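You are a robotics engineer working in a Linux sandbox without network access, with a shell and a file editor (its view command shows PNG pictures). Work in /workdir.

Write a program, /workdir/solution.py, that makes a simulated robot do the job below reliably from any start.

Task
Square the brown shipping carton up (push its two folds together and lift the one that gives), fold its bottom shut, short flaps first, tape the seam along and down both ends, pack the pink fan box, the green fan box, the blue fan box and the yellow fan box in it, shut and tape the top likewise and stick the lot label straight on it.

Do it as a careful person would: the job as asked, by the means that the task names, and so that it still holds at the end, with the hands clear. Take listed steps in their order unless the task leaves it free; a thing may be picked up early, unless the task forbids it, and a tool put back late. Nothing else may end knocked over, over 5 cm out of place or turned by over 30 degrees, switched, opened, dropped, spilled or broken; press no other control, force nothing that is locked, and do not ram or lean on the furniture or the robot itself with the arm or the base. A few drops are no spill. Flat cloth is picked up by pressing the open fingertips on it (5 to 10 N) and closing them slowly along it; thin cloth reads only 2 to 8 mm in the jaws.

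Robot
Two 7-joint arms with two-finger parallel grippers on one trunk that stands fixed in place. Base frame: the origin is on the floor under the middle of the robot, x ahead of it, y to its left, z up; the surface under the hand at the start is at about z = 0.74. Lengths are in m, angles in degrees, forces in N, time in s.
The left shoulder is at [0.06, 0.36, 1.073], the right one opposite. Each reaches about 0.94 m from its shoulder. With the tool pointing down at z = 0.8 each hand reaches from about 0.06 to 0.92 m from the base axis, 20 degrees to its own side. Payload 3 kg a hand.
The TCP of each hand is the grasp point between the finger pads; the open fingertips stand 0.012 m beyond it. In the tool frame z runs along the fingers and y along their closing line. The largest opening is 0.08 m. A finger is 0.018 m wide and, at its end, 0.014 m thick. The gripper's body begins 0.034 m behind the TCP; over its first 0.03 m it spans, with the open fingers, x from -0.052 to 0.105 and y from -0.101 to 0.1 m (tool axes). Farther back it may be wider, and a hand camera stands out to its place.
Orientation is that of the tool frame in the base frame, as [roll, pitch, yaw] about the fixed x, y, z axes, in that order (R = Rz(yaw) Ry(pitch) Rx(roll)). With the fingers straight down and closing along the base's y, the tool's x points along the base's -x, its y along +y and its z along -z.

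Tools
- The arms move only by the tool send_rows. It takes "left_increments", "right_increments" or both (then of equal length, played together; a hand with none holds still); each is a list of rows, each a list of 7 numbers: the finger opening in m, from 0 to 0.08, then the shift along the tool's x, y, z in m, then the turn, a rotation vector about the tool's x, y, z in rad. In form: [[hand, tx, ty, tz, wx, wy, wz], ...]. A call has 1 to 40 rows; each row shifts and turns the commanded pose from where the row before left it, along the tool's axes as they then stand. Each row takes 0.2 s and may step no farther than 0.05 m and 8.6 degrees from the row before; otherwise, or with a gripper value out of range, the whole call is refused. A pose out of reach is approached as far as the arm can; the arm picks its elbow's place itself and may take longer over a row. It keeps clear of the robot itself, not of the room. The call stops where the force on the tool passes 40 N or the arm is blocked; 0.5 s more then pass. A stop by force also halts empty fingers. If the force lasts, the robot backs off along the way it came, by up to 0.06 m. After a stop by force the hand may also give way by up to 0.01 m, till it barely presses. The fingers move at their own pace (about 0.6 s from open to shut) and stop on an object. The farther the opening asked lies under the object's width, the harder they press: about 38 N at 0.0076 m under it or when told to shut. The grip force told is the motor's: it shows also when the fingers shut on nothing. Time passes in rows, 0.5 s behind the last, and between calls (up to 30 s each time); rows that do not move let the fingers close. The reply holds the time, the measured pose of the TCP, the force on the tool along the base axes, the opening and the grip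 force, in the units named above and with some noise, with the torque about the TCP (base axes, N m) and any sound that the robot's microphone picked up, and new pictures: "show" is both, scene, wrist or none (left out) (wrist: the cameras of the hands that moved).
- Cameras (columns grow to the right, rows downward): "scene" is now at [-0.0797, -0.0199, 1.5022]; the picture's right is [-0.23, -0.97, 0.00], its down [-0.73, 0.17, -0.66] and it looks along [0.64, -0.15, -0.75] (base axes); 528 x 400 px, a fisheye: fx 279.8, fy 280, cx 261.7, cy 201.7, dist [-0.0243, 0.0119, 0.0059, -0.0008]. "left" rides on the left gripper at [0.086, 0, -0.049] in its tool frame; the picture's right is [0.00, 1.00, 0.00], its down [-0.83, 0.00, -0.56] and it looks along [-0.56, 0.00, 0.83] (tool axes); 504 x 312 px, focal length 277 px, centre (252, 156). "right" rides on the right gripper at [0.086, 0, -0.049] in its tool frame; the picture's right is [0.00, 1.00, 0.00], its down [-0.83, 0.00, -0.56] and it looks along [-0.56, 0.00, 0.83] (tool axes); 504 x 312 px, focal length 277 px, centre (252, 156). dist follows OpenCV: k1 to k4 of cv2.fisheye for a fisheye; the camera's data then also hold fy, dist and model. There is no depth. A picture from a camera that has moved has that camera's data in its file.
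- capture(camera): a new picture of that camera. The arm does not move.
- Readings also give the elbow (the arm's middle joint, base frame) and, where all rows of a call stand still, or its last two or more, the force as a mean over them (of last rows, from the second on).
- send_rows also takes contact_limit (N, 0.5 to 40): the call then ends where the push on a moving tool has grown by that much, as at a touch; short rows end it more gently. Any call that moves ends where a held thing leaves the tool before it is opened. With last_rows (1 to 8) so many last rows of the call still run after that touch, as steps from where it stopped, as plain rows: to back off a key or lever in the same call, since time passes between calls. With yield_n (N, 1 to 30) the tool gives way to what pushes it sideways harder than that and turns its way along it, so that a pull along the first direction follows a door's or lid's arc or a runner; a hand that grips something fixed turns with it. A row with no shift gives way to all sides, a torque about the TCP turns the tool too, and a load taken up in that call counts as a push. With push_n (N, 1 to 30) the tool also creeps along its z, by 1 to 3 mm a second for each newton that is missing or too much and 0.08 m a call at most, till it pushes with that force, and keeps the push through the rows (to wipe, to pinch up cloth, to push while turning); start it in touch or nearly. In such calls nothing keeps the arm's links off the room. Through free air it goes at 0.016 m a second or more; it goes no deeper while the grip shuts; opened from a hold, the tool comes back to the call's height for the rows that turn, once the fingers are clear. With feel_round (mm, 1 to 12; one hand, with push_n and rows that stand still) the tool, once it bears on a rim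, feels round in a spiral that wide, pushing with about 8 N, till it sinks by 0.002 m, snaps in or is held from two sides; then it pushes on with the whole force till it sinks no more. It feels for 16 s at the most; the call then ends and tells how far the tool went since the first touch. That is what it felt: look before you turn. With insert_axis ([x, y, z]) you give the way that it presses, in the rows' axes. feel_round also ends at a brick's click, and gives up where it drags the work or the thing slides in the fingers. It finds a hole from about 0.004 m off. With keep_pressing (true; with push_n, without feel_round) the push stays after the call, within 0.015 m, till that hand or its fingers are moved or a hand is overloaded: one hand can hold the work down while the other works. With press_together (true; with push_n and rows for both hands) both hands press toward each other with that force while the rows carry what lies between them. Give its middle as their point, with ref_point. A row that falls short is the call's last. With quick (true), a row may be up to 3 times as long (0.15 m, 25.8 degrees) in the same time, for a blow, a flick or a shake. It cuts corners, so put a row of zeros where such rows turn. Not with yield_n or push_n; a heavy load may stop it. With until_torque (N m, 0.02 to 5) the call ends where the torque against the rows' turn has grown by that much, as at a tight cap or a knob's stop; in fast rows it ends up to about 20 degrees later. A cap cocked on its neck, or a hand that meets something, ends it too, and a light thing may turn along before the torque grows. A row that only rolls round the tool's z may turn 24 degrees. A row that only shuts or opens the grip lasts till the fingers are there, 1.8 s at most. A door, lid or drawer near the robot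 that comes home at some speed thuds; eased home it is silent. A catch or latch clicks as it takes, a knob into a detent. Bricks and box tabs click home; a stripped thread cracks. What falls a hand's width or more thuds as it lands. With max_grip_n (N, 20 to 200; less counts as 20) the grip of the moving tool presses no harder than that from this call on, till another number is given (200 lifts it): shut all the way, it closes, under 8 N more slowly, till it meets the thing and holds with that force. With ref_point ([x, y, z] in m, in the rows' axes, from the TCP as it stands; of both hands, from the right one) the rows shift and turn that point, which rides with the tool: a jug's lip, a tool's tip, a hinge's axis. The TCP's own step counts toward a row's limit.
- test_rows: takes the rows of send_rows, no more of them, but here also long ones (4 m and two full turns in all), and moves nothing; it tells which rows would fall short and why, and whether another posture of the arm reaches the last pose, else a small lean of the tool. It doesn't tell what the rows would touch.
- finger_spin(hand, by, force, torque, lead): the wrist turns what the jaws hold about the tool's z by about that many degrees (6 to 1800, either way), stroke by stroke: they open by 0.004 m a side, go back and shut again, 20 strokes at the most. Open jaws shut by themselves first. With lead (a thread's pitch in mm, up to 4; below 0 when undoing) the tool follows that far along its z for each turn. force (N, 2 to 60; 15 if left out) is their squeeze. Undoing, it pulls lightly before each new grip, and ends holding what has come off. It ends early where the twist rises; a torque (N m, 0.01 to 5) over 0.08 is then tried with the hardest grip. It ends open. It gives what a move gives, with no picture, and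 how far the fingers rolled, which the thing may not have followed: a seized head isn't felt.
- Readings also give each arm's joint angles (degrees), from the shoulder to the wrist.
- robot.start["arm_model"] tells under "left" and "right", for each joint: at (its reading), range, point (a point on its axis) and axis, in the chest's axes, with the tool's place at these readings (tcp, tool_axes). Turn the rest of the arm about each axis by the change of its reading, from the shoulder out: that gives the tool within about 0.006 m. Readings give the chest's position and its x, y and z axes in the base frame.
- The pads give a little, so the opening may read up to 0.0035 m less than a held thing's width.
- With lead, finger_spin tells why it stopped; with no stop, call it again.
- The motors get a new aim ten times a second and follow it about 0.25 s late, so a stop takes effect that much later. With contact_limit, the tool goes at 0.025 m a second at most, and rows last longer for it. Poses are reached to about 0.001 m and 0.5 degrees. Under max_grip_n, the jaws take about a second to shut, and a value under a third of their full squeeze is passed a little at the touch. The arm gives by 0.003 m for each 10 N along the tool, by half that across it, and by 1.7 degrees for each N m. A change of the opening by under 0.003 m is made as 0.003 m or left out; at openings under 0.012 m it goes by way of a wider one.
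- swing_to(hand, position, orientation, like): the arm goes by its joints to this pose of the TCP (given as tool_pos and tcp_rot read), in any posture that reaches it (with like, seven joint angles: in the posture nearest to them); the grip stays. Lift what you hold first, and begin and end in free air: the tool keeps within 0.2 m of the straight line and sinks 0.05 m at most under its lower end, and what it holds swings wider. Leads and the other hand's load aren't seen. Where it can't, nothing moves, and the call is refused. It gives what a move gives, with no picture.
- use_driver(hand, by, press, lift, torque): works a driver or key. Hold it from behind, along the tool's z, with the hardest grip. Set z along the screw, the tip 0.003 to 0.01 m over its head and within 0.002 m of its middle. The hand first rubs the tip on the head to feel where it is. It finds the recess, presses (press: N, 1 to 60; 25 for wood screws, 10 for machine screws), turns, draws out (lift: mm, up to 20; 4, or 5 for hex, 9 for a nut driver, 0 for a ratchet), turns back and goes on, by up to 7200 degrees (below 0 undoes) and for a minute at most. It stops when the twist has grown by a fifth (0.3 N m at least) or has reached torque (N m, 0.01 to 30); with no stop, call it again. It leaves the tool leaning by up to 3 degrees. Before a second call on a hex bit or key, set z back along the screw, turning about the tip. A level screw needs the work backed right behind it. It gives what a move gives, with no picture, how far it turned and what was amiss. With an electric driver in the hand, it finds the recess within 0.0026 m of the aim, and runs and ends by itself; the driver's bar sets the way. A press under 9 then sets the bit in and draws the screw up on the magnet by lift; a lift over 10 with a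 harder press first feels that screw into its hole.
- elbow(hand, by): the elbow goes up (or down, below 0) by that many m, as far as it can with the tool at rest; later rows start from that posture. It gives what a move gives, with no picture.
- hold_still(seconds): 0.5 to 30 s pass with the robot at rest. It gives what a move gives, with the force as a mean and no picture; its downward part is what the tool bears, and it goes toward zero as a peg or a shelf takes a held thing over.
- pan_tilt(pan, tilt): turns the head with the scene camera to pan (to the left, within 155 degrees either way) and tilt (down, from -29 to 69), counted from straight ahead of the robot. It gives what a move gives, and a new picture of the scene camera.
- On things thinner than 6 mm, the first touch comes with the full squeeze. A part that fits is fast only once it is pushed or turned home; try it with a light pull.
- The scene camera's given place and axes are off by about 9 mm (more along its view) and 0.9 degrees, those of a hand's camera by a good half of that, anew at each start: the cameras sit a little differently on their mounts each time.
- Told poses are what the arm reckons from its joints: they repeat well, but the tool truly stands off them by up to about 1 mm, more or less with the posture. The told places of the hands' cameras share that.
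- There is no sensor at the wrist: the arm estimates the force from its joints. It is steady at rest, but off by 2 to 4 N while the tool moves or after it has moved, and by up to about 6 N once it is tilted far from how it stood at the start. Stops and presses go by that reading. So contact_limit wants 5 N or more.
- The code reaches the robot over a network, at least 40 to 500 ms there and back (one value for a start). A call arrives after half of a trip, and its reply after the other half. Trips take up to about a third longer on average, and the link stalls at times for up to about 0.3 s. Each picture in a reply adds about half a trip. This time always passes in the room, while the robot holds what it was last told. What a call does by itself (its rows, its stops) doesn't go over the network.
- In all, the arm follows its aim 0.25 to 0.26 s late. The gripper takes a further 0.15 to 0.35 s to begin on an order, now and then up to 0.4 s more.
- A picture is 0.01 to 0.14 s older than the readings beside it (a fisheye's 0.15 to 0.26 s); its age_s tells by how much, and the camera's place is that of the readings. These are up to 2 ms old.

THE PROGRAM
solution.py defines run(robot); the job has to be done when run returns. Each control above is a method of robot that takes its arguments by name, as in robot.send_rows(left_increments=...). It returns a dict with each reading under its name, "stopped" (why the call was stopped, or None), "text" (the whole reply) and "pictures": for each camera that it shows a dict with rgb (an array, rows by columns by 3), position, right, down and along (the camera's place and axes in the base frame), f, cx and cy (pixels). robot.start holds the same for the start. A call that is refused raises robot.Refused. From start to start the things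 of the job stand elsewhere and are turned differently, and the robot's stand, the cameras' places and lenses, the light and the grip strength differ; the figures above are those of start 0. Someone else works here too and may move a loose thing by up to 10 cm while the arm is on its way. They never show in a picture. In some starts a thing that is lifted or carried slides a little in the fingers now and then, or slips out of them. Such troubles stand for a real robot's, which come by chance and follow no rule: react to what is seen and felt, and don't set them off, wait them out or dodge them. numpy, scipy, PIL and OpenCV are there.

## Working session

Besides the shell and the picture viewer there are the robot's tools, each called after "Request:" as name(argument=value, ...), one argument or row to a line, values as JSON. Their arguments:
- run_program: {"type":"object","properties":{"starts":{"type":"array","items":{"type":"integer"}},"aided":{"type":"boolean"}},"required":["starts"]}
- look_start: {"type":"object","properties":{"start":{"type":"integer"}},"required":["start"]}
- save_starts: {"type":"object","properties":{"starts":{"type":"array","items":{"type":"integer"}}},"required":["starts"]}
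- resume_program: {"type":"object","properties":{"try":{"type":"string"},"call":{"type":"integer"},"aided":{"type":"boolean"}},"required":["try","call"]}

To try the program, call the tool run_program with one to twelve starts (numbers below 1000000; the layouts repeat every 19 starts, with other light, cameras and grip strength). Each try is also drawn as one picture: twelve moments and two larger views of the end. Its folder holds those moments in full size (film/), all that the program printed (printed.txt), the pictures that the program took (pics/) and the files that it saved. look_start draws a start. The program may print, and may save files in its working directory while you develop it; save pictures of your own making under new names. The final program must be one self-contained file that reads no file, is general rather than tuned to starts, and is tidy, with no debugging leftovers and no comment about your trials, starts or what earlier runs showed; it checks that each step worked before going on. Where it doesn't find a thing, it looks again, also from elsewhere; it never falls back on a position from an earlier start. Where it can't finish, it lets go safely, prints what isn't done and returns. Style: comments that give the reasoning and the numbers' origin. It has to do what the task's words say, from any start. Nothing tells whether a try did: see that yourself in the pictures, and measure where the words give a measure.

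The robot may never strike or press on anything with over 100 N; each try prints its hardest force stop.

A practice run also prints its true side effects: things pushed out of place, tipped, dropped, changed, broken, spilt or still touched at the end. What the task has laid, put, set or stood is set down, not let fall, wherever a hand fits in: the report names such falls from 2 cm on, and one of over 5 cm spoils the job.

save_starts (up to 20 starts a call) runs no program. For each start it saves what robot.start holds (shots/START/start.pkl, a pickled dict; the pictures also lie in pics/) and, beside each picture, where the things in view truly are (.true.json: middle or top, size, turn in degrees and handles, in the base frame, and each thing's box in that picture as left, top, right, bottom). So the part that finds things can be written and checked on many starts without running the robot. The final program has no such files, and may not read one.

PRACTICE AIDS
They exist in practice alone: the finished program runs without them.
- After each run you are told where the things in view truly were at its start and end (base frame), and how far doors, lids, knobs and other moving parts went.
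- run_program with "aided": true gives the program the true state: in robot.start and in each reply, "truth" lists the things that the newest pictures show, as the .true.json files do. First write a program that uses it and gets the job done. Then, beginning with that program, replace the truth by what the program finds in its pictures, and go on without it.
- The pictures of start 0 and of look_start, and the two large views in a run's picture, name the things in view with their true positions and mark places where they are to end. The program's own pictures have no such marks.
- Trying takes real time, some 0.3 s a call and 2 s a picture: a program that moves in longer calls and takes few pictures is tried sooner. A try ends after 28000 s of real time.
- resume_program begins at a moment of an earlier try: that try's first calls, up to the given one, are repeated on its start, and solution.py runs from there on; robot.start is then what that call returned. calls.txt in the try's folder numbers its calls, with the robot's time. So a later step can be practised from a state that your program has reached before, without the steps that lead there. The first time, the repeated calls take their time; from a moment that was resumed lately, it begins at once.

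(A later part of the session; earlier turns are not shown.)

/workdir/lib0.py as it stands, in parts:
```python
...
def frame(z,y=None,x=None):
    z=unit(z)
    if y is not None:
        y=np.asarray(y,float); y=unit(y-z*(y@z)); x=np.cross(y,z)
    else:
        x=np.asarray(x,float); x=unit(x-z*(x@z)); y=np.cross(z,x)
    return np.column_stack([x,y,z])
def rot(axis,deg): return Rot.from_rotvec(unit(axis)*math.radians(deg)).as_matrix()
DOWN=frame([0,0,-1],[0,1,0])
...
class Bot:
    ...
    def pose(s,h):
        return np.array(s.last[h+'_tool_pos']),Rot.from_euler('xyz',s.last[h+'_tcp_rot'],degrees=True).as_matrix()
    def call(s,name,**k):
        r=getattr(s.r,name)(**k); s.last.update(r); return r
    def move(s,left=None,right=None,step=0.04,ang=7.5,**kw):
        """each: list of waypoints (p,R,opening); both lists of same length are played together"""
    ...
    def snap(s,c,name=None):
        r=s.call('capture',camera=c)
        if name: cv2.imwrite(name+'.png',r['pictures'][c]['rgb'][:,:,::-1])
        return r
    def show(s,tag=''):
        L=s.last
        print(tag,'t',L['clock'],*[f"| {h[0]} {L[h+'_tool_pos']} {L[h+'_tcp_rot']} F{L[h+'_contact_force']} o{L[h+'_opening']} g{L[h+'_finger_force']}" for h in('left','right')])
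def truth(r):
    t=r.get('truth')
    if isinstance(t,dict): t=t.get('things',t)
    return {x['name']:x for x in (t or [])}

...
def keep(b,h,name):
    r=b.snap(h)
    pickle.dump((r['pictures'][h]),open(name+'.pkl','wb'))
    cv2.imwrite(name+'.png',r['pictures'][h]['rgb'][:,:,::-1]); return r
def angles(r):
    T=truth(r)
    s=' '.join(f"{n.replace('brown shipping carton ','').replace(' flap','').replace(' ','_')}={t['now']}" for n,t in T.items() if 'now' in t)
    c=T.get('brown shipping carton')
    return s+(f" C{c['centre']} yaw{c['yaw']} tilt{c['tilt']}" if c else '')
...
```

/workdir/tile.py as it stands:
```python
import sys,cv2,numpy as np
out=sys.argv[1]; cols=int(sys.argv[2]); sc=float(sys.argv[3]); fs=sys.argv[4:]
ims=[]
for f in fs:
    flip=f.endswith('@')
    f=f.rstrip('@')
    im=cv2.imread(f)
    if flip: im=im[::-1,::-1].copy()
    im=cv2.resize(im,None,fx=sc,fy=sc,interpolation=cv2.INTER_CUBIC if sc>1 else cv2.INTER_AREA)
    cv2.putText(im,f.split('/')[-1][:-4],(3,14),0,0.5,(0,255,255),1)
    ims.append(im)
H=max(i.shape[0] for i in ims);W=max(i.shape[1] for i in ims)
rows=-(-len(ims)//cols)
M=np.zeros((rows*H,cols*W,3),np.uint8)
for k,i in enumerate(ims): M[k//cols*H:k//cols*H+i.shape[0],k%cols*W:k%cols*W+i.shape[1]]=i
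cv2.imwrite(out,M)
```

Request:
run_program(
  starts=[4],
)

```text
start 4: the program ran to its end; ended at 24 s after 16 calls; force stops 0; side effects: none; picture: runs/008_start4/film.png
truly, at the start (base frame, m): brown shipping carton middle [0.545, -0.085, 0.742], turned -90.0 degrees; pink fan box middle [0.51, 0.115, 0.759], turned 0.0 degrees; brown shipping carton inside top [0.5, -0.085, 0.828], turned -90.0 degrees; green fan box middle [0.643, 0.307, 0.759], turned 76.0 degrees; blue fan box middle [0.512, 0.334, 0.759], turned 163.0 degrees; yellow fan box middle [0.744, 0.33, 0.759], turned -110.0 degrees; lot label middle [0.695, 0.13, 0.815], turned -90.0 degrees; brown shipping carton left wall middle [0.545, -0.05, 0.749], turned to 2.0 degrees (shut 90.0, open 0.0); brown shipping carton left bottom flap middle [0.455, -0.05, 0.749], turned to 0.0 degrees (shut 90.0, open 0.0); brown shipping carton front bottom flap middle [0.451, -0.085, 0.742], turned to 0.0 degrees (shut 90.0, open 0.0); brown shipping carton left top flap middle [0.635, -0.05, 0.749], turned to 0.0 degrees (shut 90.0, open 0.0); brown shipping carton back wall middle [0.545, -0.255, 0.752], turned to 178.0 degrees (shut 90.0, open 0.0); brown shipping carton front top flap middle [0.639, -0.085, 0.742], turned to 0.0 degrees (shut 90.0, open 0.0); brown shipping carton back bottom flap middle [0.451, -0.255, 0.752], turned to 0.0 degrees (shut 90.0, open 0.0); brown shipping carton back top flap middle [0.639, -0.255, 0.752], turned to 0.0 degrees (shut 90.0, open 0.0); label feeder middle [0.721, 0.13, 0.777], turned -90.0 degrees
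truly, at the end (base frame, m): brown shipping carton middle [0.545, -0.085, 0.742], turned -90.0 degrees; pink fan box middle [0.51, 0.115, 0.759], turned 0.0 degrees; brown shipping carton inside top [0.5, -0.085, 0.828], turned -90.0 degrees; green fan box middle [0.643, 0.307, 0.759], turned 76.0 degrees; blue fan box middle [0.512, 0.334, 0.759], turned 163.0 degrees; yellow fan box middle [0.744, 0.33, 0.759], turned -110.0 degrees; lot label middle [0.695, 0.13, 0.815], turned -90.0 degrees; brown shipping carton left bottom flap middle [0.455, -0.05, 0.749], turned to 0.0 degrees (shut 90.0, open 0.0); brown shipping carton left wall middle [0.545, -0.05, 0.749], turned to 2.0 degrees (shut 90.0, open 0.0); brown shipping carton front bottom flap middle [0.451, -0.085, 0.742], turned to 0.0 degrees (shut 90.0, open 0.0); brown shipping carton left top flap middle [0.635, -0.05, 0.749], turned to 0.0 degrees (shut 90.0, open 0.0); brown shipping carton front top flap middle [0.639, -0.085, 0.742], turned to 0.0 degrees (shut 90.0, open 0.0); brown shipping carton back bottom flap middle [0.451, -0.255, 0.752], turned to 0.0 degrees (shut 90.0, open 0.0); brown shipping carton back wall middle [0.545, -0.255, 0.752], turned to 178.0 degrees (shut 90.0, open 0.0); label feeder middle [0.721, 0.13, 0.777], turned -90.0 degrees; brown shipping carton back top flap middle [0.639, -0.255, 0.752], turned to 0.0 degrees (shut 90.0, open 0.0)
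truly, parts that move: brown shipping carton left wall turns from 90 (shut) to 0 (open) degrees: 2 at the start, 2 to 2 on the way, 2 at the end; brown shipping carton left bottom flap turns from 90 (shut) to 0 (open) degrees: 0 at the start, 0 to 0 on the way, 0 at the end; brown shipping carton front bottom flap turns from 90 (shut) to 0 (open) degrees: 0 at the start, 0 to 0 on the way, 0 at the end; brown shipping carton left top flap turns from 90 (shut) to 0 (open) degrees: 0 at the start, 0 to 0 on the way, 0 at the end; brown shipping carton back wall turns from 90 (shut) to 0 (open) degrees: 178 at the start, 178 to 178 on the way, 178 at the end; brown shipping carton front top flap turns from 90 (shut) to 0 (open) degrees: 0 at the start, 0 to 0 on the way, 0 at the end; brown shipping carton back bottom flap turns from 90 (shut) to 0 (open) degrees: 0 at the start, 0 to 0 on the way, 0 at the end; brown shipping carton back top flap turns from 90 (shut) to 0 (open) degrees: 0 at the start, 0 to 0 on the way, 0 at the end
[ 0.4043 -0.36    0.805 ] [[-0.678  0.     0.735]
 [ 0.     1.     0.   ]
 [-0.735  0.    -0.678]]
STOP None ["right hand out of reach, approached as far as the arm can: row 8 (row 8: the arm would meet the robot's body; short by 0.022 m and 0.0 degrees)"]
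 t 6.3 | l [0.4502, 0.35, 1.0995] [-180.0, -0.1, 180.0] F[-1.1, 1.9, -2.4] o0.0801 g0.0 | r [0.4035, -0.36, 0.8934] [179.9, 47.5, 179.9] F[0.4, -1.3, 0.1] o0.0801 g0.0
STOP None ["right hand out of reach, approached as far as the arm can: row 1 (row 1: the arm would meet the robot's body; short by 0.038 m and 0.0 degrees)"]
[ 0.4043 -0.17    0.805 ] [[-0.678  0.     0.735]
 [ 0.     1.     0.   ]
 [-0.735  0.    -0.678]]
STOP None ["right hand out of reach, approached as far as the arm can: row 1 (row 1: the arm would meet the robot's body; short by 0.018 m and 0.0 degrees)"]
 t 9.1 | l [0.4501, 0.3497, 1.0998] [-180.0, 0.0, 180.0] F[0.0, 3.5, -1.0] o0.0801 g0.0 | r [0.4039, -0.3402, 0.8948] [180.0, 47.4, 179.9] F[-0.4, -1.9, -0.9] o0.0801 g0.1
STOP None ["right hand out of reach, approached as far as the arm can: row 1 (row 1: the arm would meet the robot's body; short by 0.035 m and 0.0 degrees)"]
[0.4043 0.02   0.805 ] [[-0.678  0.     0.735]
 [ 0.     1.     0.   ]
 [-0.735  0.    -0.678]]
STOP None ["right hand out of reach, approached as far as the arm can: row 1 (row 1: the arm would meet the robot's body; short by 0.036 m and 0.0 degrees)"]
 t 12.0 | l [0.4501, 0.3498, 1.0998] [-180.0, 0.0, 180.0] F[-0.1, 3.6, -1.1] o0.0801 g0.1 | r [0.4038, -0.3402, 0.8948] [179.9, 47.4, 179.9] F[-0.4, -1.7, -0.8] o0.0801 g0.1
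STOP None ["right hand out of reach, approached as far as the arm can: row 1 (row 1: the arm would meet the robot's body; short by 0.036 m and 0.0 degrees)"]
 t 17.6 | l [0.4502, 0.3497, 1.0998] [-180.0, 0.0, 180.0] F[-1.7, 1.5, -1.8] o0.0801 g0.0 | r [0.5887, -0.3472, 0.7805] [-174.1, -34.2, 176.8] F[1.3, -0.3, -2.0] o0.0801 g0.0
 t 20.3 | l [0.4499, 0.3498, 1.0999] [-180.0, 0.0, -179.9] F[-0.4, 0.6, -0.5] o0.0801 g0.1 | r [0.494, -0.1399, 0.7806] [-179.3, -34.2, 179.8] F[2.3, -1.3, -3.0] o0.0801 g0.0
 t 22.6 | l [0.4499, 0.35, 1.0999] [-180.0, 0.0, 180.0] F[0.3, 2.2, -0.8] o0.0801 g0.0 | r [0.4942, -0.0002, 0.7795] [-179.7, -34.4, 180.0] F[2.1, -1.8, -1.5] o0.0801 g0.1
```

```bash
cd /workdir/runs/008_start4; python3 /workdir/tile.py /workdir/v/a.png 2 1.8 e0.png@ e3.png e4.png e5.png
```

```text
(no output)
```

View /workdir/v/a.png

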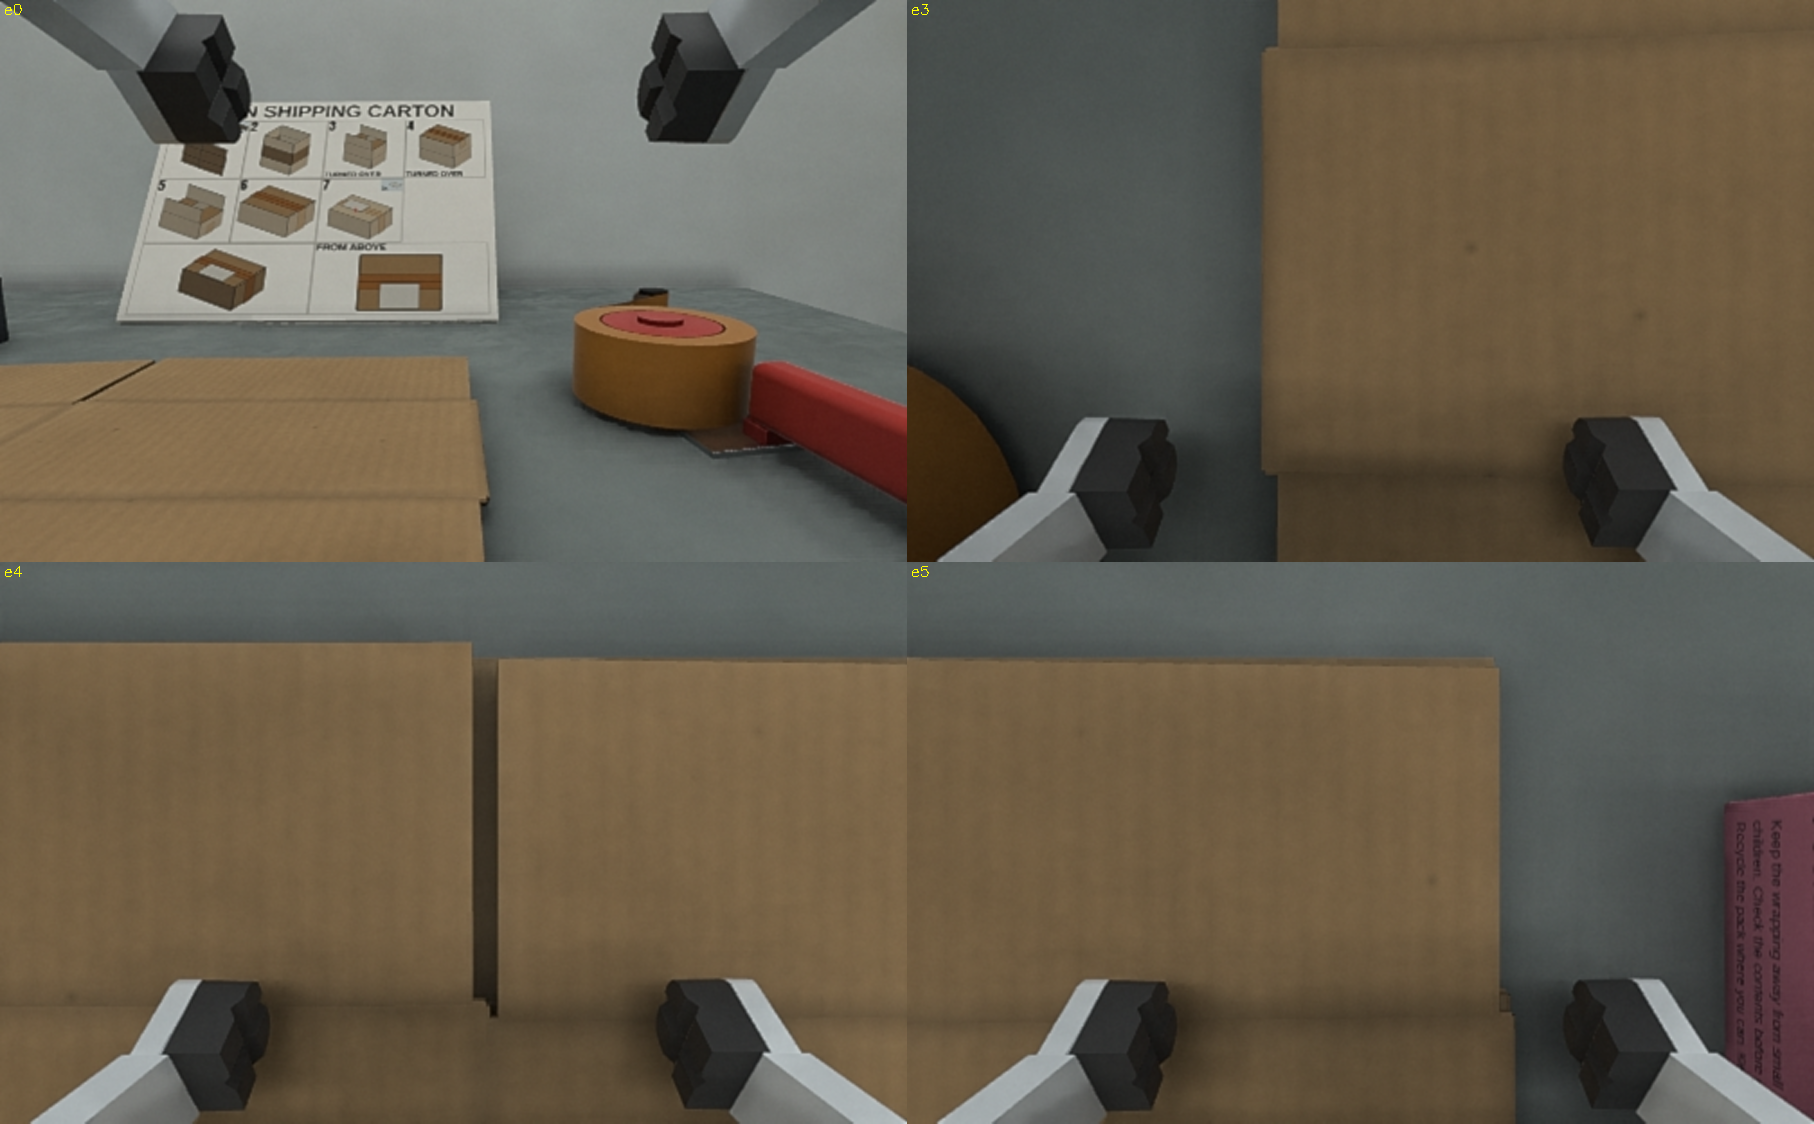

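```bash
cd /workdir; cat > e1.py <<'E'
def run(robot):
    b=Bot(robot)
    x=0.52
    RL0=frame([0,0,-1],x=[0,1,0]); RR0=frame([0,0,-1],x=[0,-1,0])
    yl,yr=0.035,-0.375
    first=True
    for (ll,zl,lr,zr) in ((0,0.7415,0,0.7415),(5,0.7428,0,0.7415),(5,0.7428,10,0.748),(5,0.7428,10,0.751)):
        RL=rot(X,-ll)@RL0; RR=rot(X,lr)@RR0
        c=np.array([-0.009,0,0.012])
        pl=np.array([x,yl+0.001,zl])-RL@c; pr=np.array([x,yr-0.002,zr])-RR@c
        if first: b.move(left=(pl+[0,0.01,0.12],RL,0.04),right=(pr+[0,-0.01,0.12],RR,0.04))
        first=False
        b.move(left=(pl+[0,0.008,0.01],RL),right=(pr+[0,-0.008,0.01],RR),step=0.02)
        b.move(left=(pl+[0,0.008,0],RL),right=(pr+[0,-0.008,0],RR),step=0.005)
        b.move(left=(pl,RL),right=(pr,RR),step=0.003); b.show('cfg')
        for k in range(1,7):
            r=b.move(left=(pl-Y*0.003*k,RL),right=(pr+Y*0.003*k,RR),step=0.002); b.show(k)
            if r['stopped'] or abs(r['right_contact_force'][1])>28: break
        r=b.snap('scene'); print(angles(r))
        b.move(left=(pl+[0,0.008,0],RL),right=(pr+[0,-0.008,0],RR),step=0.005)
        r=b.snap('scene'); print(angles(r))
        c=truth(r).get('brown shipping carton')
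        if c: yl=c['centre'][1]+0.12; yr=yl-0.41
E
cat lib0.py e1.py > solution.py
```

```text
(no output)
```

Request:
run_program(
  starts=[4],
  aided=true,
)

```text
start 4: the program ran to its end; ended at 59 s after 45 calls; force stops 0; side effects: none; picture: runs/009_start4/film.png
truly, at the start (base frame, m): brown shipping carton middle [0.545, -0.085, 0.742], turned -90.0 degrees; pink fan box middle [0.51, 0.115, 0.759], turned 0.0 degrees; brown shipping carton inside top [0.5, -0.085, 0.828], turned -90.0 degrees; green fan box middle [0.643, 0.307, 0.759], turned 76.0 degrees; blue fan box middle [0.512, 0.334, 0.759], turned 163.0 degrees; yellow fan box middle [0.744, 0.33, 0.759], turned -110.0 degrees; lot label middle [0.695, 0.13, 0.815], turned -90.0 degrees; brown shipping carton left wall middle [0.545, -0.05, 0.749], turned to 2.0 degrees (shut 90.0, open 0.0); brown shipping carton left bottom flap middle [0.455, -0.05, 0.749], turned to 0.0 degrees (shut 90.0, open 0.0); brown shipping carton front bottom flap middle [0.451, -0.085, 0.742], turned to 0.0 degrees (shut 90.0, open 0.0); brown shipping carton left top flap middle [0.635, -0.05, 0.749], turned to 0.0 degrees (shut 90.0, open 0.0); brown shipping carton back wall middle [0.545, -0.255, 0.752], turned to 178.0 degrees (shut 90.0, open 0.0); brown shipping carton front top flap middle [0.639, -0.085, 0.742], turned to 0.0 degrees (shut 90.0, open 0.0); brown shipping carton back bottom flap middle [0.451, -0.255, 0.752], turned to 0.0 degrees (shut 90.0, open 0.0); brown shipping carton back top flap middle [0.639, -0.255, 0.752], turned to 0.0 degrees (shut 90.0, open 0.0); label feeder middle [0.721, 0.13, 0.777], turned -90.0 degrees
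truly, at the end (base frame, m): brown shipping carton middle [0.543, -0.088, 0.742], turned -90.0 degrees; pink fan box middle [0.51, 0.115, 0.759], turned 0.0 degrees; brown shipping carton inside top [0.499, -0.088, 0.828], turned -90.0 degrees; green fan box middle [0.643, 0.307, 0.759], turned 76.0 degrees; blue fan box middle [0.512, 0.334, 0.759], turned 163.0 degrees; yellow fan box middle [0.744, 0.33, 0.759], turned -110.0 degrees; lot label middle [0.695, 0.13, 0.815], turned -90.0 degrees; brown shipping carton left wall middle [0.543, -0.053, 0.749], turned to 2.0 degrees (shut 90.0, open 0.0); brown shipping carton right wall middle [0.544, -0.293, 0.745], turned to 2.0 degrees (shut 90.0, open 0.0); brown shipping carton left bottom flap middle [0.453, -0.053, 0.749], turned to 0.0 degrees (shut 90.0, open 0.0); brown shipping carton right bottom flap middle [0.454, -0.293, 0.745], turned to -0.0 degrees (shut 90.0, open 0.0); red tape gun middle [0.589, -0.511, 0.769], turned 10.0 degrees; brown shipping carton back wall middle [0.544, -0.258, 0.752], turned to 178.0 degrees (shut 90.0, open 0.0); brown shipping carton left top flap middle [0.633, -0.052, 0.749], turned to 0.0 degrees (shut 90.0, open 0.0); brown shipping carton right top flap middle [0.634, -0.292, 0.745], turned to -0.0 degrees (shut 90.0, open 0.0); brown shipping carton back bottom flap middle [0.45, -0.258, 0.752], turned to 0.0 degrees (shut 90.0, open 0.0)
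truly, parts that move: brown shipping carton left wall turns from 90 (shut) to 0 (open) degrees: 2 at the start, 2 to 2.7 on the way, 2 at the end; brown shipping carton left bottom flap turns from 90 (shut) to 0 (open) degrees: 0 at the start, 0 to 0 on the way, 0 at the end; brown shipping carton front bottom flap turns from 90 (shut) to 0 (open) degrees: 0 at the start, 0 to 0 on the way, 0 at the end; brown shipping carton left top flap turns from 90 (shut) to 0 (open) degrees: 0 at the start, 0 to 0 on the way, 0 at the end; brown shipping carton back wall turns from 90 (shut) to 0 (open) degrees: 178 at the start, 177.3 to 178 on the way, 178 at the end; brown shipping carton front top flap turns from 90 (shut) to 0 (open) degrees: 0 at the start, 0 to 0 on the way, 0 at the end; brown shipping carton back bottom flap turns from 90 (shut) to 0 (open) degrees: 0 at the start, 0 to 0 on the way, 0 at the end; brown shipping carton back top flap turns from 90 (shut) to 0 (open) degrees: 0 at the start, 0 to 0 on the way, 0 at the end
.8, -1.5] o0.04 g0.0
1 t 36.8 | l [0.5194, 0.0429, 0.7541] [180.0, 4.8, 90.2] F[-2.0, 7.1, 0.3] o0.04 g0.1 | r [0.5192, -0.3873, 0.7581] [179.9, 9.9, -90.0] F[0.7, -4.3, -0.4] o0.04 g0.0
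2 t 38.1 | l [0.5197, 0.0428, 0.7542] [-180.0, 4.6, 90.3] F[-2.0, 11.8, 0.4] o0.04 g0.0 | r [0.5203, -0.3873, 0.7583] [180.0, 9.8, -90.1] F[0.8, -9.3, -0.7] o0.04 g0.1
3 t 39.5 | l [0.5197, 0.0428, 0.7542] [-179.9, 4.4, 90.3] F[-2.2, 19.0, 1.8] o0.04 g0.7 | r [0.5205, -0.3867, 0.7588] [-180.0, 9.6, -90.1] F[0.2, -17.1, -0.3] o0.04 g0.2
4 t 40.8 | l [0.5197, 0.0427, 0.7543] [-179.9, 4.2, 90.3] F[-4.1, 26.1, 3.5] o0.04 g0.1 | r [0.5207, -0.3866, 0.759] [180.0, 9.4, -90.2] F[0.2, -24.9, -1.6] o0.04 g0.0
5 t 42.0 | l [0.5205, 0.0432, 0.7545] [-179.8, 4.0, 90.2] F[-5.1, 33.7, 7.2] o0.04 g0.1 | r [0.5208, -0.3862, 0.759] [-179.9, 9.2, -90.2] F[0.4, -31.4, -1.3] o0.04 g0.4
left_wall=2.0 left_bottom=0.0 back_wall=178.0 front_bottom=0.0 back_bottom=0.0 left_top=0.0 front_top=0.0 back_top=0.0 C[0.545, -0.086, 0.742] yaw-90.0 tilt0
left_wall=2.0 left_bottom=0.0 back_wall=178.0 left_top=0.0 front_bottom=0.0 back_bottom=0.0 front_top=0.0 back_top=0.0 C[0.544, -0.087, 0.742] yaw-90.0 tilt0
cfg t 49.0 | l [0.5197, 0.0433, 0.7548] [-179.9, 5.0, 89.8] F[-1.9, 2.8, -1.7] o0.04 g0.0 | r [0.5193, -0.3901, 0.7606] [179.9, 10.0, -90.0] F[0.1, -0.9, -1.3] o0.04 g0.1
1 t 50.2 | l [0.5197, 0.0422, 0.7551] [-179.9, 5.0, 90.0] F[-2.9, 7.4, -1.4] o0.04 g0.5 | r [0.52, -0.3881, 0.761] [179.9, 9.9, -90.1] F[0.7, -4.2, -2.3] o0.04 g0.1
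2 t 51.5 | l [0.52, 0.0419, 0.7551] [-179.9, 4.8, 90.0] F[-2.6, 14.1, 0.4] o0.04 g0.2 | r [0.52, -0.3879, 0.7606] [179.9, 9.8, -90.2] F[0.2, -9.9, -2.9] o0.04 g0.0
3 t 52.9 | l [0.52, 0.0417, 0.7551] [-179.8, 4.6, 90.0] F[-4.7, 21.5, 1.7] o0.04 g0.2 | r [0.5201, -0.3878, 0.761] [-180.0, 9.6, -90.2] F[0.1, -17.4, -2.2] o0.04 g0.1
4 t 54.1 | l [0.5202, 0.0415, 0.7552] [-179.8, 4.3, 90.0] F[-6.3, 28.6, 3.9] o0.04 g0.1 | r [0.5203, -0.3877, 0.762] [180.0, 9.4, -90.3] F[0.1, -24.0, -1.4] o0.04 g0.1
5 t 55.4 | l [0.5204, 0.0415, 0.7552] [-179.8, 4.1, 90.0] F[-8.4, 35.8, 5.6] o0.04 g0.0 | r [0.5207, -0.3876, 0.7622] [-179.9, 9.2, -90.3] F[-0.2, -31.6, -0.9] o0.04 g0.1
left_wall=2.7 left_bottom=0.0 back_wall=177.3 front_bottom=0.0 left_top=0.0 back_bottom=0.0 back_top=0.0 front_top=0.0 C[0.544, -0.088, 0.742] yaw-90.0 tilt0
left_wall=2.0 left_bottom=0.0 back_wall=178.0 left_top=0.0 back_bottom=0.0 front_bottom=0.0 front_top=0.0 back_top=0.0 C[0.543, -0.088, 0.742] yaw-90.0 tilt0
```

```bash
cd /workdir; cat > last.sh <<'E'
#!/bin/bash
ls -d /workdir/runs/* | tail -1
E
chmod +x last.sh; cat $(./last.sh)/printed.txt | cut -c1-220
```

```text
cfg t 8.2 | l [0.5193, 0.0449, 0.7543] [179.8, -0.1, 90.2] F[-1.0, 4.8, -1.2] o0.04 g0.0 | r [0.5195, -0.3861, 0.7533] [-179.8, 0.1, -90.1] F[0.8, 0.5, -0.9] o0.04 g0.1
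1 t 9.4 | l [0.5195, 0.0431, 0.754] [179.9, -0.2, 90.2] F[-0.5, 9.1, -0.4] o0.04 g0.1 | r [0.52, -0.3846, 0.7533] [-179.8, 0.1, -90.1] F[1.1, -3.6, -0.8] o0.04 g0.2
2 t 10.8 | l [0.5196, 0.0431, 0.754] [-180.0, -0.4, 90.2] F[-1.4, 15.1, 1.3] o0.04 g0.2 | r [0.5196, -0.3844, 0.7533] [-179.8, -0.1, -90.0] F[1.2, -10.7, -1.4] o0.04 g0.0
3 t 12.1 | l [0.5197, 0.0431, 0.754] [-180.0, -0.7, 90.2] F[-0.4, 21.8, 2.4] o0.04 g0.1 | r [0.5195, -0.3843, 0.7534] [-179.8, -0.1, -90.1] F[0.8, -18.5, -1.9] o0.04 g0.2
4 t 13.4 | l [0.5198, 0.043, 0.754] [-179.9, -0.9, 90.2] F[-2.1, 28.9, 4.7] o0.04 g0.1 | r [0.5193, -0.3839, 0.7537] [-179.8, -0.2, -90.1] F[1.0, -25.9, -1.4] o0.04 g0.5
5 t 14.7 | l [0.52, 0.0431, 0.754] [-179.8, -1.1, 90.1] F[-4.1, 35.7, 5.4] o0.04 g0.0 | r [0.5191, -0.3837, 0.7542] [-179.8, -0.3, -90.2] F[-0.1, -32.7, -0.8] o0.04 g0.8
left_wall=2.3 left_bottom=0.0 back_wall=177.8 back_bottom=0.0 front_bottom=0.0 left_top=0.0 front_top=0.0 back_top=0.0 C[0.545, -0.085, 0.742] yaw-90.0 tilt0
left_wall=2.0 left_bottom=0.0 back_wall=178.0 left_top=0.0 back_bottom=0.0 front_bottom=0.0 front_top=0.0 back_top=0.0 C[0.545, -0.085, 0.742] yaw-90.0 tilt0
cfg t 21.9 | l [0.5195, 0.0458, 0.754] [179.9, 5.0, 90.1] F[-1.0, 4.0, -0.8] o0.04 g0.2 | r [0.5194, -0.386, 0.7532] [-179.8, 0.1, -90.1] F[0.7, -0.3, -1.3] o0.04 g0.1
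1 t 23.2 | l [0.5198, 0.0442, 0.7542] [179.9, 4.9, 90.2] F[-0.7, 6.1, 0.2] o0.04 g0.1 | r [0.5196, -0.3844, 0.753] [-179.8, 0.1, -90.1] F[0.5, -3.2, -1.4] o0.04 g0.0
2 t 24.5 | l [0.5196, 0.0442, 0.7539] [-180.0, 4.6, 90.2] F[-0.7, 12.8, -0.4] o0.0398 g0.1 | r [0.5193, -0.3841, 0.7531] [-179.8, -0.1, -90.0] F[0.4, -10.4, -1.5] o0.04 g0.3
3 t 25.7 | l [0.5202, 0.0443, 0.7539] [-179.9, 4.4, 90.2] F[-1.6, 20.4, 1.6] o0.04 g0.0 | r [0.5193, -0.3839, 0.7531] [-179.8, -0.2, -90.1] F[0.3, -18.8, -1.8] o0.04 g0.3
4 t 27.1 | l [0.5203, 0.0441, 0.7539] [-179.9, 4.1, 90.3] F[-3.2, 27.8, 2.9] o0.04 g0.0 | r [0.5196, -0.384, 0.7533] [-179.8, -0.2, -90.1] F[0.1, -24.4, -1.7] o0.04 g0.1
5 t 28.3 | l [0.5208, 0.0443, 0.754] [-179.8, 3.9, 90.2] F[-4.5, 33.6, 4.6] o0.04 g0.0 | r [0.5195, -0.3837, 0.7541] [-179.8, -0.4, -90.1] F[0.0, -34.0, -1.1] o0.04 g0.3
left_wall=2.3 left_bottom=0.0 back_wall=177.7 back_bottom=0.0 front_bottom=0.0 left_top=0.0 back_top=0.0 front_top=0.0 C[0.545, -0.085, 0.742] yaw-90.0 tilt0
left_wall=2.0 left_bottom=0.0 back_wall=178.0 back_bottom=0.0 left_top=0.0 front_bottom=0.0 back_top=0.0 front_top=0.0 C[0.544, -0.086, 0.742] yaw-90.0 tilt0
cfg t 35.5 | l [0.519, 0.0445, 0.7545] [179.9, 5.0, 90.1] F[-2.1, 3.9, -0.9] o0.04 g0.1 | r [0.5195, -0.3896, 0.758] [179.9, 10.0, -90.1] F[0.6, -0.8, -1.5] o0.04 g0.0
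1 t 36.8 | l [0.5194, 0.0429, 0.7541] [180.0, 4.8, 90.2] F[-2.0, 7.1, 0.3] o0.04 g0.1 | r [0.5192, -0.3873, 0.7581] [179.9, 9.9, -90.0] F[0.7, -4.3, -0.4] o0.04 g0.0
2 t 38.1 | l [0.5197, 0.0428, 0.7542] [-180.0, 4.6, 90.3] F[-2.0, 11.8, 0.4] o0.04 g0.0 | r [0.5203, -0.3873, 0.7583] [180.0, 9.8, -90.1] F[0.8, -9.3, -0.7] o0.04 g0.1
3 t 39.5 | l [0.5197, 0.0428, 0.7542] [-179.9, 4.4, 90.3] F[-2.2, 19.0, 1.8] o0.04 g0.7 | r [0.5205, -0.3867, 0.7588] [-180.0, 9.6, -90.1] F[0.2, -17.1, -0.3] o0.04 g0.2
4 t 40.8 | l [0.5197, 0.0427, 0.7543] [-179.9, 4.2, 90.3] F[-4.1, 26.1, 3.5] o0.04 g0.1 | r [0.5207, -0.3866, 0.759] [180.0, 9.4, -90.2] F[0.2, -24.9, -1.6] o0.04 g0.0
5 t 42.0 | l [0.5205, 0.0432, 0.7545] [-179.8, 4.0, 90.2] F[-5.1, 33.7, 7.2] o0.04 g0.1 | r [0.5208, -0.3862, 0.759] [-179.9, 9.2, -90.2] F[0.4, -31.4, -1.3] o0.04 g0.4
left_wall=2.0 left_bottom=0.0 back_wall=178.0 front_bottom=0.0 back_bottom=0.0 left_top=0.0 front_top=0.0 back_top=0.0 C[0.545, -0.086, 0.742] yaw-90.0 tilt0
left_wall=2.0 left_bottom=0.0 back_wall=178.0 left_top=0.0 front_bottom=0.0 back_bottom=0.0 front_top=0.0 back_top=0.0 C[0.544, -0.087, 0.742] yaw-90.0 tilt0
cfg t 49.0 | l [0.5197, 0.0433, 0.7548] [-179.9, 5.0, 89.8] F[-1.9, 2.8, -1.7] o0.04 g0.0 | r [0.5193, -0.3901, 0.7606] [179.9, 10.0, -90.0] F[0.1, -0.9, -1.3] o0.04 g0.1
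1 t 50.2 | l [0.5197, 0.0422, 0.7551] [-179.9, 5.0, 90.0] F[-2.9, 7.4, -1.4] o0.04 g0.5 | r [0.52, -0.3881, 0.761] [179.9, 9.9, -90.1] F[0.7, -4.2, -2.3] o0.04 g0.1
2 t 51.5 | l [0.52, 0.0419, 0.7551] [-179.9, 4.8, 90.0] F[-2.6, 14.1, 0.4] o0.04 g0.2 | r [0.52, -0.3879, 0.7606] [179.9, 9.8, -90.2] F[0.2, -9.9, -2.9] o0.04 g0.0
3 t 52.9 | l [0.52, 0.0417, 0.7551] [-179.8, 4.6, 90.0] F[-4.7, 21.5, 1.7] o0.04 g0.2 | r [0.5201, -0.3878, 0.761] [-180.0, 9.6, -90.2] F[0.1, -17.4, -2.2] o0.04 g0.1
4 t 54.1 | l [0.5202, 0.0415, 0.7552] [-179.8, 4.3, 90.0] F[-6.3, 28.6, 3.9] o0.04 g0.1 | r [0.5203, -0.3877, 0.762] [180.0, 9.4, -90.3] F[0.1, -24.0, -1.4] o0.04 g0.1
5 t 55.4 | l [0.5204, 0.0415, 0.7552] [-179.8, 4.1, 90.0] F[-8.4, 35.8, 5.6] o0.04 g0.0 | r [0.5207, -0.3876, 0.7622] [-179.9, 9.2, -90.3] F[-0.2, -31.6, -0.9] o0.04 g0.1
left_wall=2.7 left_bottom=0.0 back_wall=177.3 front_bottom=0.0 left_top=0.0 back_bottom=0.0 back_top=0.0 front_top=0.0 C[0.544, -0.088, 0.742] yaw-90.0 tilt0
left_wall=2.0 left_bottom=0.0 back_wall=178.0 left_top=0.0 back_bottom=0.0 front_bottom=0.0 front_top=0.0 back_top=0.0 C[0.543, -0.088, 0.742] yaw-90.0 tilt0
```

```bash
cd /workdir; cat > e1.py <<'E'
def run(robot):
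    b=Bot(robot)
    x=0.52
    RL=frame([0,0,-1],x=[0,1,0]); RR=frame([0,0,-1],x=[0,-1,0])
    yl,yr=0.035,-0.375
    c=np.array([-0.009,0,0.012])
    pl=np.array([x,yl-0.001,0.7415])-RL@c; pr=np.array([x,yr-0.0005,0.7415])-RR@c
    b.move(left=(pl+[0,0.01,0.12],RL,0.04),right=(pr+[0,-0.01,0.12],RR,0.04))
    b.move(left=(pl+[0,0.008,0.01],RL),right=(pr+[0,-0.008,0.01],RR),step=0.02)
    b.move(left=(pl+[0,0.008,0],RL),right=(pr+[0,-0.008,0],RR),step=0.005)
    b.move(left=(pl,RL),right=(pr,RR),step=0.003); b.show('cfg')
    s=0.009
    b.move(left=(pl-Y*s,RL),right=(pr+Y*s,RR),step=0.002); b.show('push')
    for a,s in ((3,.009),(4,.009),(6,.009),(10,.009),(15,.006),(25,.004),(40,.003),(55,.002),(70,0.002)):
        t=np.radians(a)
        p=pr+np.array([0,0.170*(1-np.cos(t))+s,-0.006+0.170*np.sin(t)])
        b.move(left=(pl-Y*s,RL),right=(p,RR),step=0.004); b.show(a); print(angles(keep(b,'scene',f's{a}')))
    b.move(right=(p+[0,-0.1,0.02],RR),step=0.01);  b.show(a); print(angles(keep(b,'scene',f'sr')))
    b.call('hold_still',seconds=5); print(angles(keep(b,'scene',f'sr2')))
E
cat lib0.py e1.py > solution.py
```

```text
(no output)
```

Request:
run_program(
  starts=[4],
  aided=true,
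)

```text
start 4: the program ran to its end; ended at 45 s after 27 calls; force stops 0; side effects: none; picture: runs/010_start4/film.png
truly, at the start (base frame, m): brown shipping carton middle [0.545, -0.085, 0.742], turned -90.0 degrees; pink fan box middle [0.51, 0.115, 0.759], turned 0.0 degrees; brown shipping carton inside top [0.5, -0.085, 0.828], turned -90.0 degrees; green fan box middle [0.643, 0.307, 0.759], turned 76.0 degrees; blue fan box middle [0.512, 0.334, 0.759], turned 163.0 degrees; yellow fan box middle [0.744, 0.33, 0.759], turned -110.0 degrees; lot label middle [0.695, 0.13, 0.815], turned -90.0 degrees; brown shipping carton left wall middle [0.545, -0.05, 0.749], turned to 2.0 degrees (shut 90.0, open 0.0); brown shipping carton left bottom flap middle [0.455, -0.05, 0.749], turned to 0.0 degrees (shut 90.0, open 0.0); brown shipping carton front bottom flap middle [0.451, -0.085, 0.742], turned to 0.0 degrees (shut 90.0, open 0.0); brown shipping carton left top flap middle [0.635, -0.05, 0.749], turned to 0.0 degrees (shut 90.0, open 0.0); brown shipping carton back wall middle [0.545, -0.255, 0.752], turned to 178.0 degrees (shut 90.0, open 0.0); brown shipping carton front top flap middle [0.639, -0.085, 0.742], turned to 0.0 degrees (shut 90.0, open 0.0); brown shipping carton back bottom flap middle [0.451, -0.255, 0.752], turned to 0.0 degrees (shut 90.0, open 0.0); brown shipping carton back top flap middle [0.639, -0.255, 0.752], turned to 0.0 degrees (shut 90.0, open 0.0); label feeder middle [0.721, 0.13, 0.777], turned -90.0 degrees
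truly, at the end (base frame, m): brown shipping carton middle [0.548, -0.097, 0.742], turned -91.0 degrees; pink fan box middle [0.51, 0.115, 0.759], turned 0.0 degrees; brown shipping carton inside top [0.503, -0.096, 0.828], turned -91.0 degrees; green fan box middle [0.643, 0.307, 0.759], turned 76.0 degrees; blue fan box middle [0.512, 0.334, 0.759], turned 163.0 degrees; yellow fan box middle [0.744, 0.33, 0.759], turned -110.0 degrees; lot label middle [0.695, 0.13, 0.815], turned -90.0 degrees; brown shipping carton left wall middle [0.548, -0.058, 0.769], turned to 16.2 degrees (shut 90.0, open 0.0); brown shipping carton left bottom flap middle [0.458, -0.057, 0.769], turned to -0.0 degrees (shut 90.0, open 0.0); brown shipping carton front bottom flap middle [0.454, -0.096, 0.742], turned to 0.0 degrees (shut 90.0, open 0.0); brown shipping carton left top flap middle [0.638, -0.059, 0.769], turned to -0.0 degrees (shut 90.0, open 0.0); brown shipping carton back wall middle [0.546, -0.26, 0.793], turned to 163.8 degrees (shut 90.0, open 0.0); brown shipping carton right wall middle [0.545, -0.299, 0.766], turned to 16.2 degrees (shut 90.0, open 0.0); brown shipping carton front top flap middle [0.642, -0.098, 0.742], turned to 0.0 degrees (shut 90.0, open 0.0); brown shipping carton back bottom flap middle [0.452, -0.259, 0.793], turned to 0.0 degrees (shut 90.0, open 0.0); brown shipping carton right bottom flap middle [0.455, -0.298, 0.765], turned to -0.1 degrees (shut 90.0, open 0.0)
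truly, parts that move: brown shipping carton left wall turns from 90 (shut) to 0 (open) degrees: 2 at the start, 2 to 74.2 on the way, 16.2 at the end; brown shipping carton left bottom flap turns from 90 (shut) to 0 (open) degrees: 0 at the start, 0 to 0 on the way, -0 at the end; brown shipping carton front bottom flap turns from 90 (shut) to 0 (open) degrees: 0 at the start, 0 to 0 on the way, 0 at the end; brown shipping carton left top flap turns from 90 (shut) to 0 (open) degrees: 0 at the start, 0 to 0 on the way, -0 at the end; brown shipping carton back wall turns from 90 (shut) to 0 (open) degrees: 178 at the start, 105.8 to 178 on the way, 163.8 at the end; brown shipping carton front top flap turns from 90 (shut) to 0 (open) degrees: 0 at the start, 0 to 0 on the way, 0 at the end; brown shipping carton back bottom flap turns from 90 (shut) to 0 (open) degrees: 0 at the start, 0 to 0 on the way, 0 at the end; brown shipping carton back top flap turns from 90 (shut) to 0 (open) degrees: 0 at the start, 0 to 0 on the way, 0 at the end
F[-1.8, 25.9, 3.9] o0.04 g0.1 | r [0.5194, -0.382, 0.7776] [179.8, -0.3, -90.3] F[-0.6, -23.1, 1.1] o0.04 g0.1
left_wall=10.6 left_bottom=0.0 right_bottom=-0.0 back_wall=169.4 back_bottom=0.0 front_bottom=0.0 left_top=0.0 front_top=0.0 C[0.546, -0.086, 0.742] yaw-90.0 tilt0
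15 t 19.3 | l [0.5203, 0.0431, 0.7533] [-179.7, -0.4, 90.2] F[-0.7, 19.4, 0.6] o0.04 g0.4 | r [0.52, -0.3789, 0.7919] [179.8, -0.1, -90.2] F[0.1, -14.9, 1.5] o0.04 g0.1
left_wall=16.1 left_bottom=0.0 right_bottom=-0.0 back_wall=164.0 front_bottom=0.0 back_bottom=0.0 left_top=0.0 back_top=0.0 C[0.546, -0.086, 0.742] yaw-90.0 tilt0
25 t 22.5 | l [0.52, 0.0436, 0.7532] [-179.8, -0.3, 90.2] F[-0.2, 15.1, -0.4] o0.04 g0.4 | r [0.5198, -0.3684, 0.8201] [179.7, 0.0, -90.2] F[1.0, -9.4, 1.1] o0.04 g0.1
left_wall=26.3 left_bottom=0.0 right_bottom=-0.0 back_wall=153.7 left_top=0.0 front_bottom=0.0 back_bottom=0.0 back_top=0.0 C[0.546, -0.086, 0.742] yaw-90.0 tilt0
40 t 26.1 | l [0.52, 0.0443, 0.7531] [-179.8, -0.3, 90.1] F[-0.9, 13.2, -1.3] o0.04 g0.0 | r [0.5201, -0.3444, 0.8575] [179.7, 0.0, -90.1] F[-0.4, -6.9, 1.4] o0.04 g0.0
left_wall=41.4 left_bottom=0.0 right_bottom=-0.0 back_wall=138.6 left_top=0.0 front_bottom=0.0 back_bottom=0.0 front_top=0.0 back_top=0.0 C[0.546, -0.086, 0.742] yaw-90.0 tilt0
55 t 29.7 | l [0.521, 0.0454, 0.7565] [179.8, 1.6, 90.1] F[-4.6, 15.9, 4.7] o0.04 g0.2 | r [0.5198, -0.3136, 0.8862] [179.7, 0.0, -90.2] F[0.4, -11.0, -1.3] o0.04 g0.1
left_wall=56.3 left_bottom=0.0 right_bottom=-0.0 back_wall=123.7 left_top=0.0 back_bottom=0.0 front_bottom=0.0 back_top=0.0 front_top=0.0 C[0.546, -0.088, 0.742] yaw-90.0 tilt0
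70 t 33.8 | l [0.5243, 0.0511, 0.762] [179.4, 3.9, 90.4] F[-5.8, 33.1, 20.2] o0.04 g0.0 | r [0.5196, -0.2769, 0.9074] [179.7, 0.0, -90.7] F[1.8, -19.1, -0.6] o0.04 g0.0
left_wall=74.2 left_bottom=0.0 right_bottom=-0.0 back_wall=105.8 left_top=0.0 back_bottom=0.0 front_bottom=0.0 back_top=0.0 front_top=0.0 C[0.547, -0.099, 0.742] yaw-91.0 tilt0
70 t 37.5 | l [0.5199, 0.0418, 0.7538] [-179.9, 0.0, 90.0] F[-1.3, 1.8, 0.0] o0.04 g0.0 | r [0.5202, -0.3705, 0.9267] [179.8, 0.1, -90.1] F[1.3, 0.0, -1.5] o0.04 g0.0
left_wall=16.2 left_bottom=-0.0 front_bottom=0.0 left_top=-0.0 back_wall=163.8 front_top=0.0 back_bottom=0.0 right_bottom=-0.1 back_top=0.0 C[0.548, -0.097, 0.742] yaw-91.0 tilt0
left_wall=16.2 left_bottom=-0.0 front_bottom=0.0 left_top=-0.0 back_wall=163.8 front_top=0.0 back_bottom=0.0 right_bottom=-0.1 back_top=0.0 C[0.548, -0.097, 0.742] yaw-91.0 tilt0
```

```bash
cd /workdir; head -12 $(./last.sh)/printed.txt | cut -c1-220
```

```text
cfg t 8.2 | l [0.5196, 0.043, 0.7537] [-180.0, -0.2, 90.0] F[-1.5, 5.9, 0.2] o0.04 g0.0 | r [0.5195, -0.3846, 0.7536] [179.8, 0.1, -90.1] F[0.7, 0.2, -0.6] o0.04 g0.1
push t 10.2 | l [0.5201, 0.0424, 0.7534] [-179.8, -0.7, 90.0] F[-3.1, 26.4, 5.4] o0.04 g0.2 | r [0.5195, -0.3846, 0.7538] [179.8, -0.3, -90.2] F[1.2, -21.5, -0.9] o0.04 g0.0
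3 t 11.3 | l [0.5202, 0.0425, 0.7533] [-179.7, -0.7, 90.1] F[-2.7, 26.1, 4.8] o0.04 g0.0 | r [0.5199, -0.3846, 0.7562] [179.8, -0.3, -90.2] F[1.1, -21.8, -0.7] o0.04 g0.1
left_wall=2.8 left_bottom=0.0 back_wall=177.2 back_bottom=0.0 front_bottom=0.0 left_top=0.0 back_top=0.0 front_top=0.0 C[0.546, -0.086, 0.742] yaw-90.0 tilt0
4 t 13.1 | l [0.5203, 0.0425, 0.7533] [-179.7, -0.7, 90.0] F[-2.7, 26.2, 4.6] o0.04 g0.2 | r [0.5197, -0.3842, 0.7593] [179.8, -0.3, -90.3] F[1.0, -20.8, 0.3] o0.0398 g0.0
left_wall=3.9 left_bottom=0.0 back_wall=176.1 back_bottom=0.0 front_bottom=0.0 left_top=0.0 back_top=0.0 front_top=0.0 C[0.546, -0.086, 0.742] yaw-90.0 tilt0
6 t 15.0 | l [0.5205, 0.0425, 0.7533] [-179.6, -0.7, 90.0] F[-2.2, 26.1, 4.5] o0.0403 g0.5 | r [0.5196, -0.3838, 0.7659] [179.9, -0.3, -90.3] F[0.3, -21.2, -0.4] o0.0398 g0.1
left_wall=5.9 left_bottom=0.0 right_bottom=-0.0 back_wall=174.1 back_bottom=0.0 front_bottom=0.0 left_top=0.0 back_top=0.0 C[0.546, -0.086, 0.742] yaw-90.0 tilt0
10 t 17.1 | l [0.5205, 0.0427, 0.7532] [-179.5, -0.6, 90.2] F[-1.8, 25.9, 3.9] o0.04 g0.1 | r [0.5194, -0.382, 0.7776] [179.8, -0.3, -90.3] F[-0.6, -23.1, 1.1] o0.04 g0.1
left_wall=10.6 left_bottom=0.0 right_bottom=-0.0 back_wall=169.4 back_bottom=0.0 front_bottom=0.0 left_top=0.0 front_top=0.0 C[0.546, -0.086, 0.742] yaw-90.0 tilt0
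15 t 19.3 | l [0.5203, 0.0431, 0.7533] [-179.7, -0.4, 90.2] F[-0.7, 19.4, 0.6] o0.04 g0.4 | r [0.52, -0.3789, 0.7919] [179.8, -0.1, -90.2] F[0.1, -14.9, 1.5] o0.04 g0.1
left_wall=16.1 left_bottom=0.0 right_bottom=-0.0 back_wall=164.0 front_bottom=0.0 back_bottom=0.0 left_top=0.0 back_top=0.0 C[0.546, -0.086, 0.742] yaw-90.0 tilt0
```

```bash
cd /workdir; cat > e1.py <<'E'
def run(robot):
    b=Bot(robot)
    RL=frame([0,0,-1],x=[0,1,0]); RR=frame([0,0,-1],x=[0,-1,0])
    # drag
    p=np.array([0.545,-0.17,0.78])
    b.move(right=(p+Z*0.1,DOWN,0.08),left=([0.5,0.25,1.0],DOWN)); b.move(right=(p,DOWN))
    b.move(right=(p-Z*0.03,DOWN),step=0.003,contact_limit=6); b.show('touch')
    p=b.pose('right')[0]
    b.move(right=(p-Z*0.005,DOWN),step=0.003); b.show('press')
    for k in range(1,4):
        b.move(right=(p-Z*0.005+np.array([-0.015,-0.01,0])*k,DOWN),step=0.003); b.show('drag')
    b.move(right=(b.pose('right')[0]+Z*0.1,DOWN))
    r=b.snap('scene'); print(angles(r)); c=truth(r)['brown shipping carton inside']['top']
    x=c[0]+0.045; yl=c[1]+0.12; yr=yl-0.41
    c=np.array([-0.009,0,0.012])
    pl=np.array([x,yl-0.001,0.7415]); pr=np.array([x,yr-0.0005,0.7415])
    L=lambda d:(pl-RL@c+d,RL,0.04); Rr=lambda d:(pr-RR@c+d,RR,0.04)
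    b.move(left=L([0,0.01,0.12]),right=Rr([0,-0.01,0.12]))
    b.move(left=L([0,0.008,0.01]),right=Rr([0,-0.008,0.01]),step=0.02)
    b.move(left=L([0,0.008,0]),right=Rr([0,-0.008,0]),step=0.005)
    s=0.009
    b.move(left=L(-Y*s),right=Rr(Y*s),step=0.002); b.show('push')
    c2=np.array([-0.009,0,0.0])
    for a,s,tl in ((4,.009,0),(10,.009,0),(15,.006,0),(25,.004,0),(40,.003,0),(50,.002,10),(60,0.002,20),(70,0.002,30),(80,0.002,35),(88,0.002,35)):
        t=np.radians(a)
        sh=max(0,0.047-0.056/np.tan(t))
        p=pr+np.array([0,0.170*(1-np.cos(t))+s-sh*0.5,0.006+0.170*np.sin(t)])
        R=rot(X,-tl)@RR
        b.move(left=L(Y*(sh*0.5-s)),right=(p-R@c2,R),step=0.004); b.show(a)
        if a>=50: print(angles(keep(b,'scene',f's{a}')))
    p=p-Z*0.008
    b.move(right=(p-R@c2,R),step=0.004); b.show('down')
    b.move(left=[L(Y*(sh*0.5+0.01)),L(Y*(sh*0.5+0.02)+Z*0.1),L(Y*0.2+Z*0.25)],step=0.02); b.show('away'); print(angles(keep(b,'scene',f'sa')))
E
cat lib0.py e1.py > solution.py
```

```text
(no output)
```

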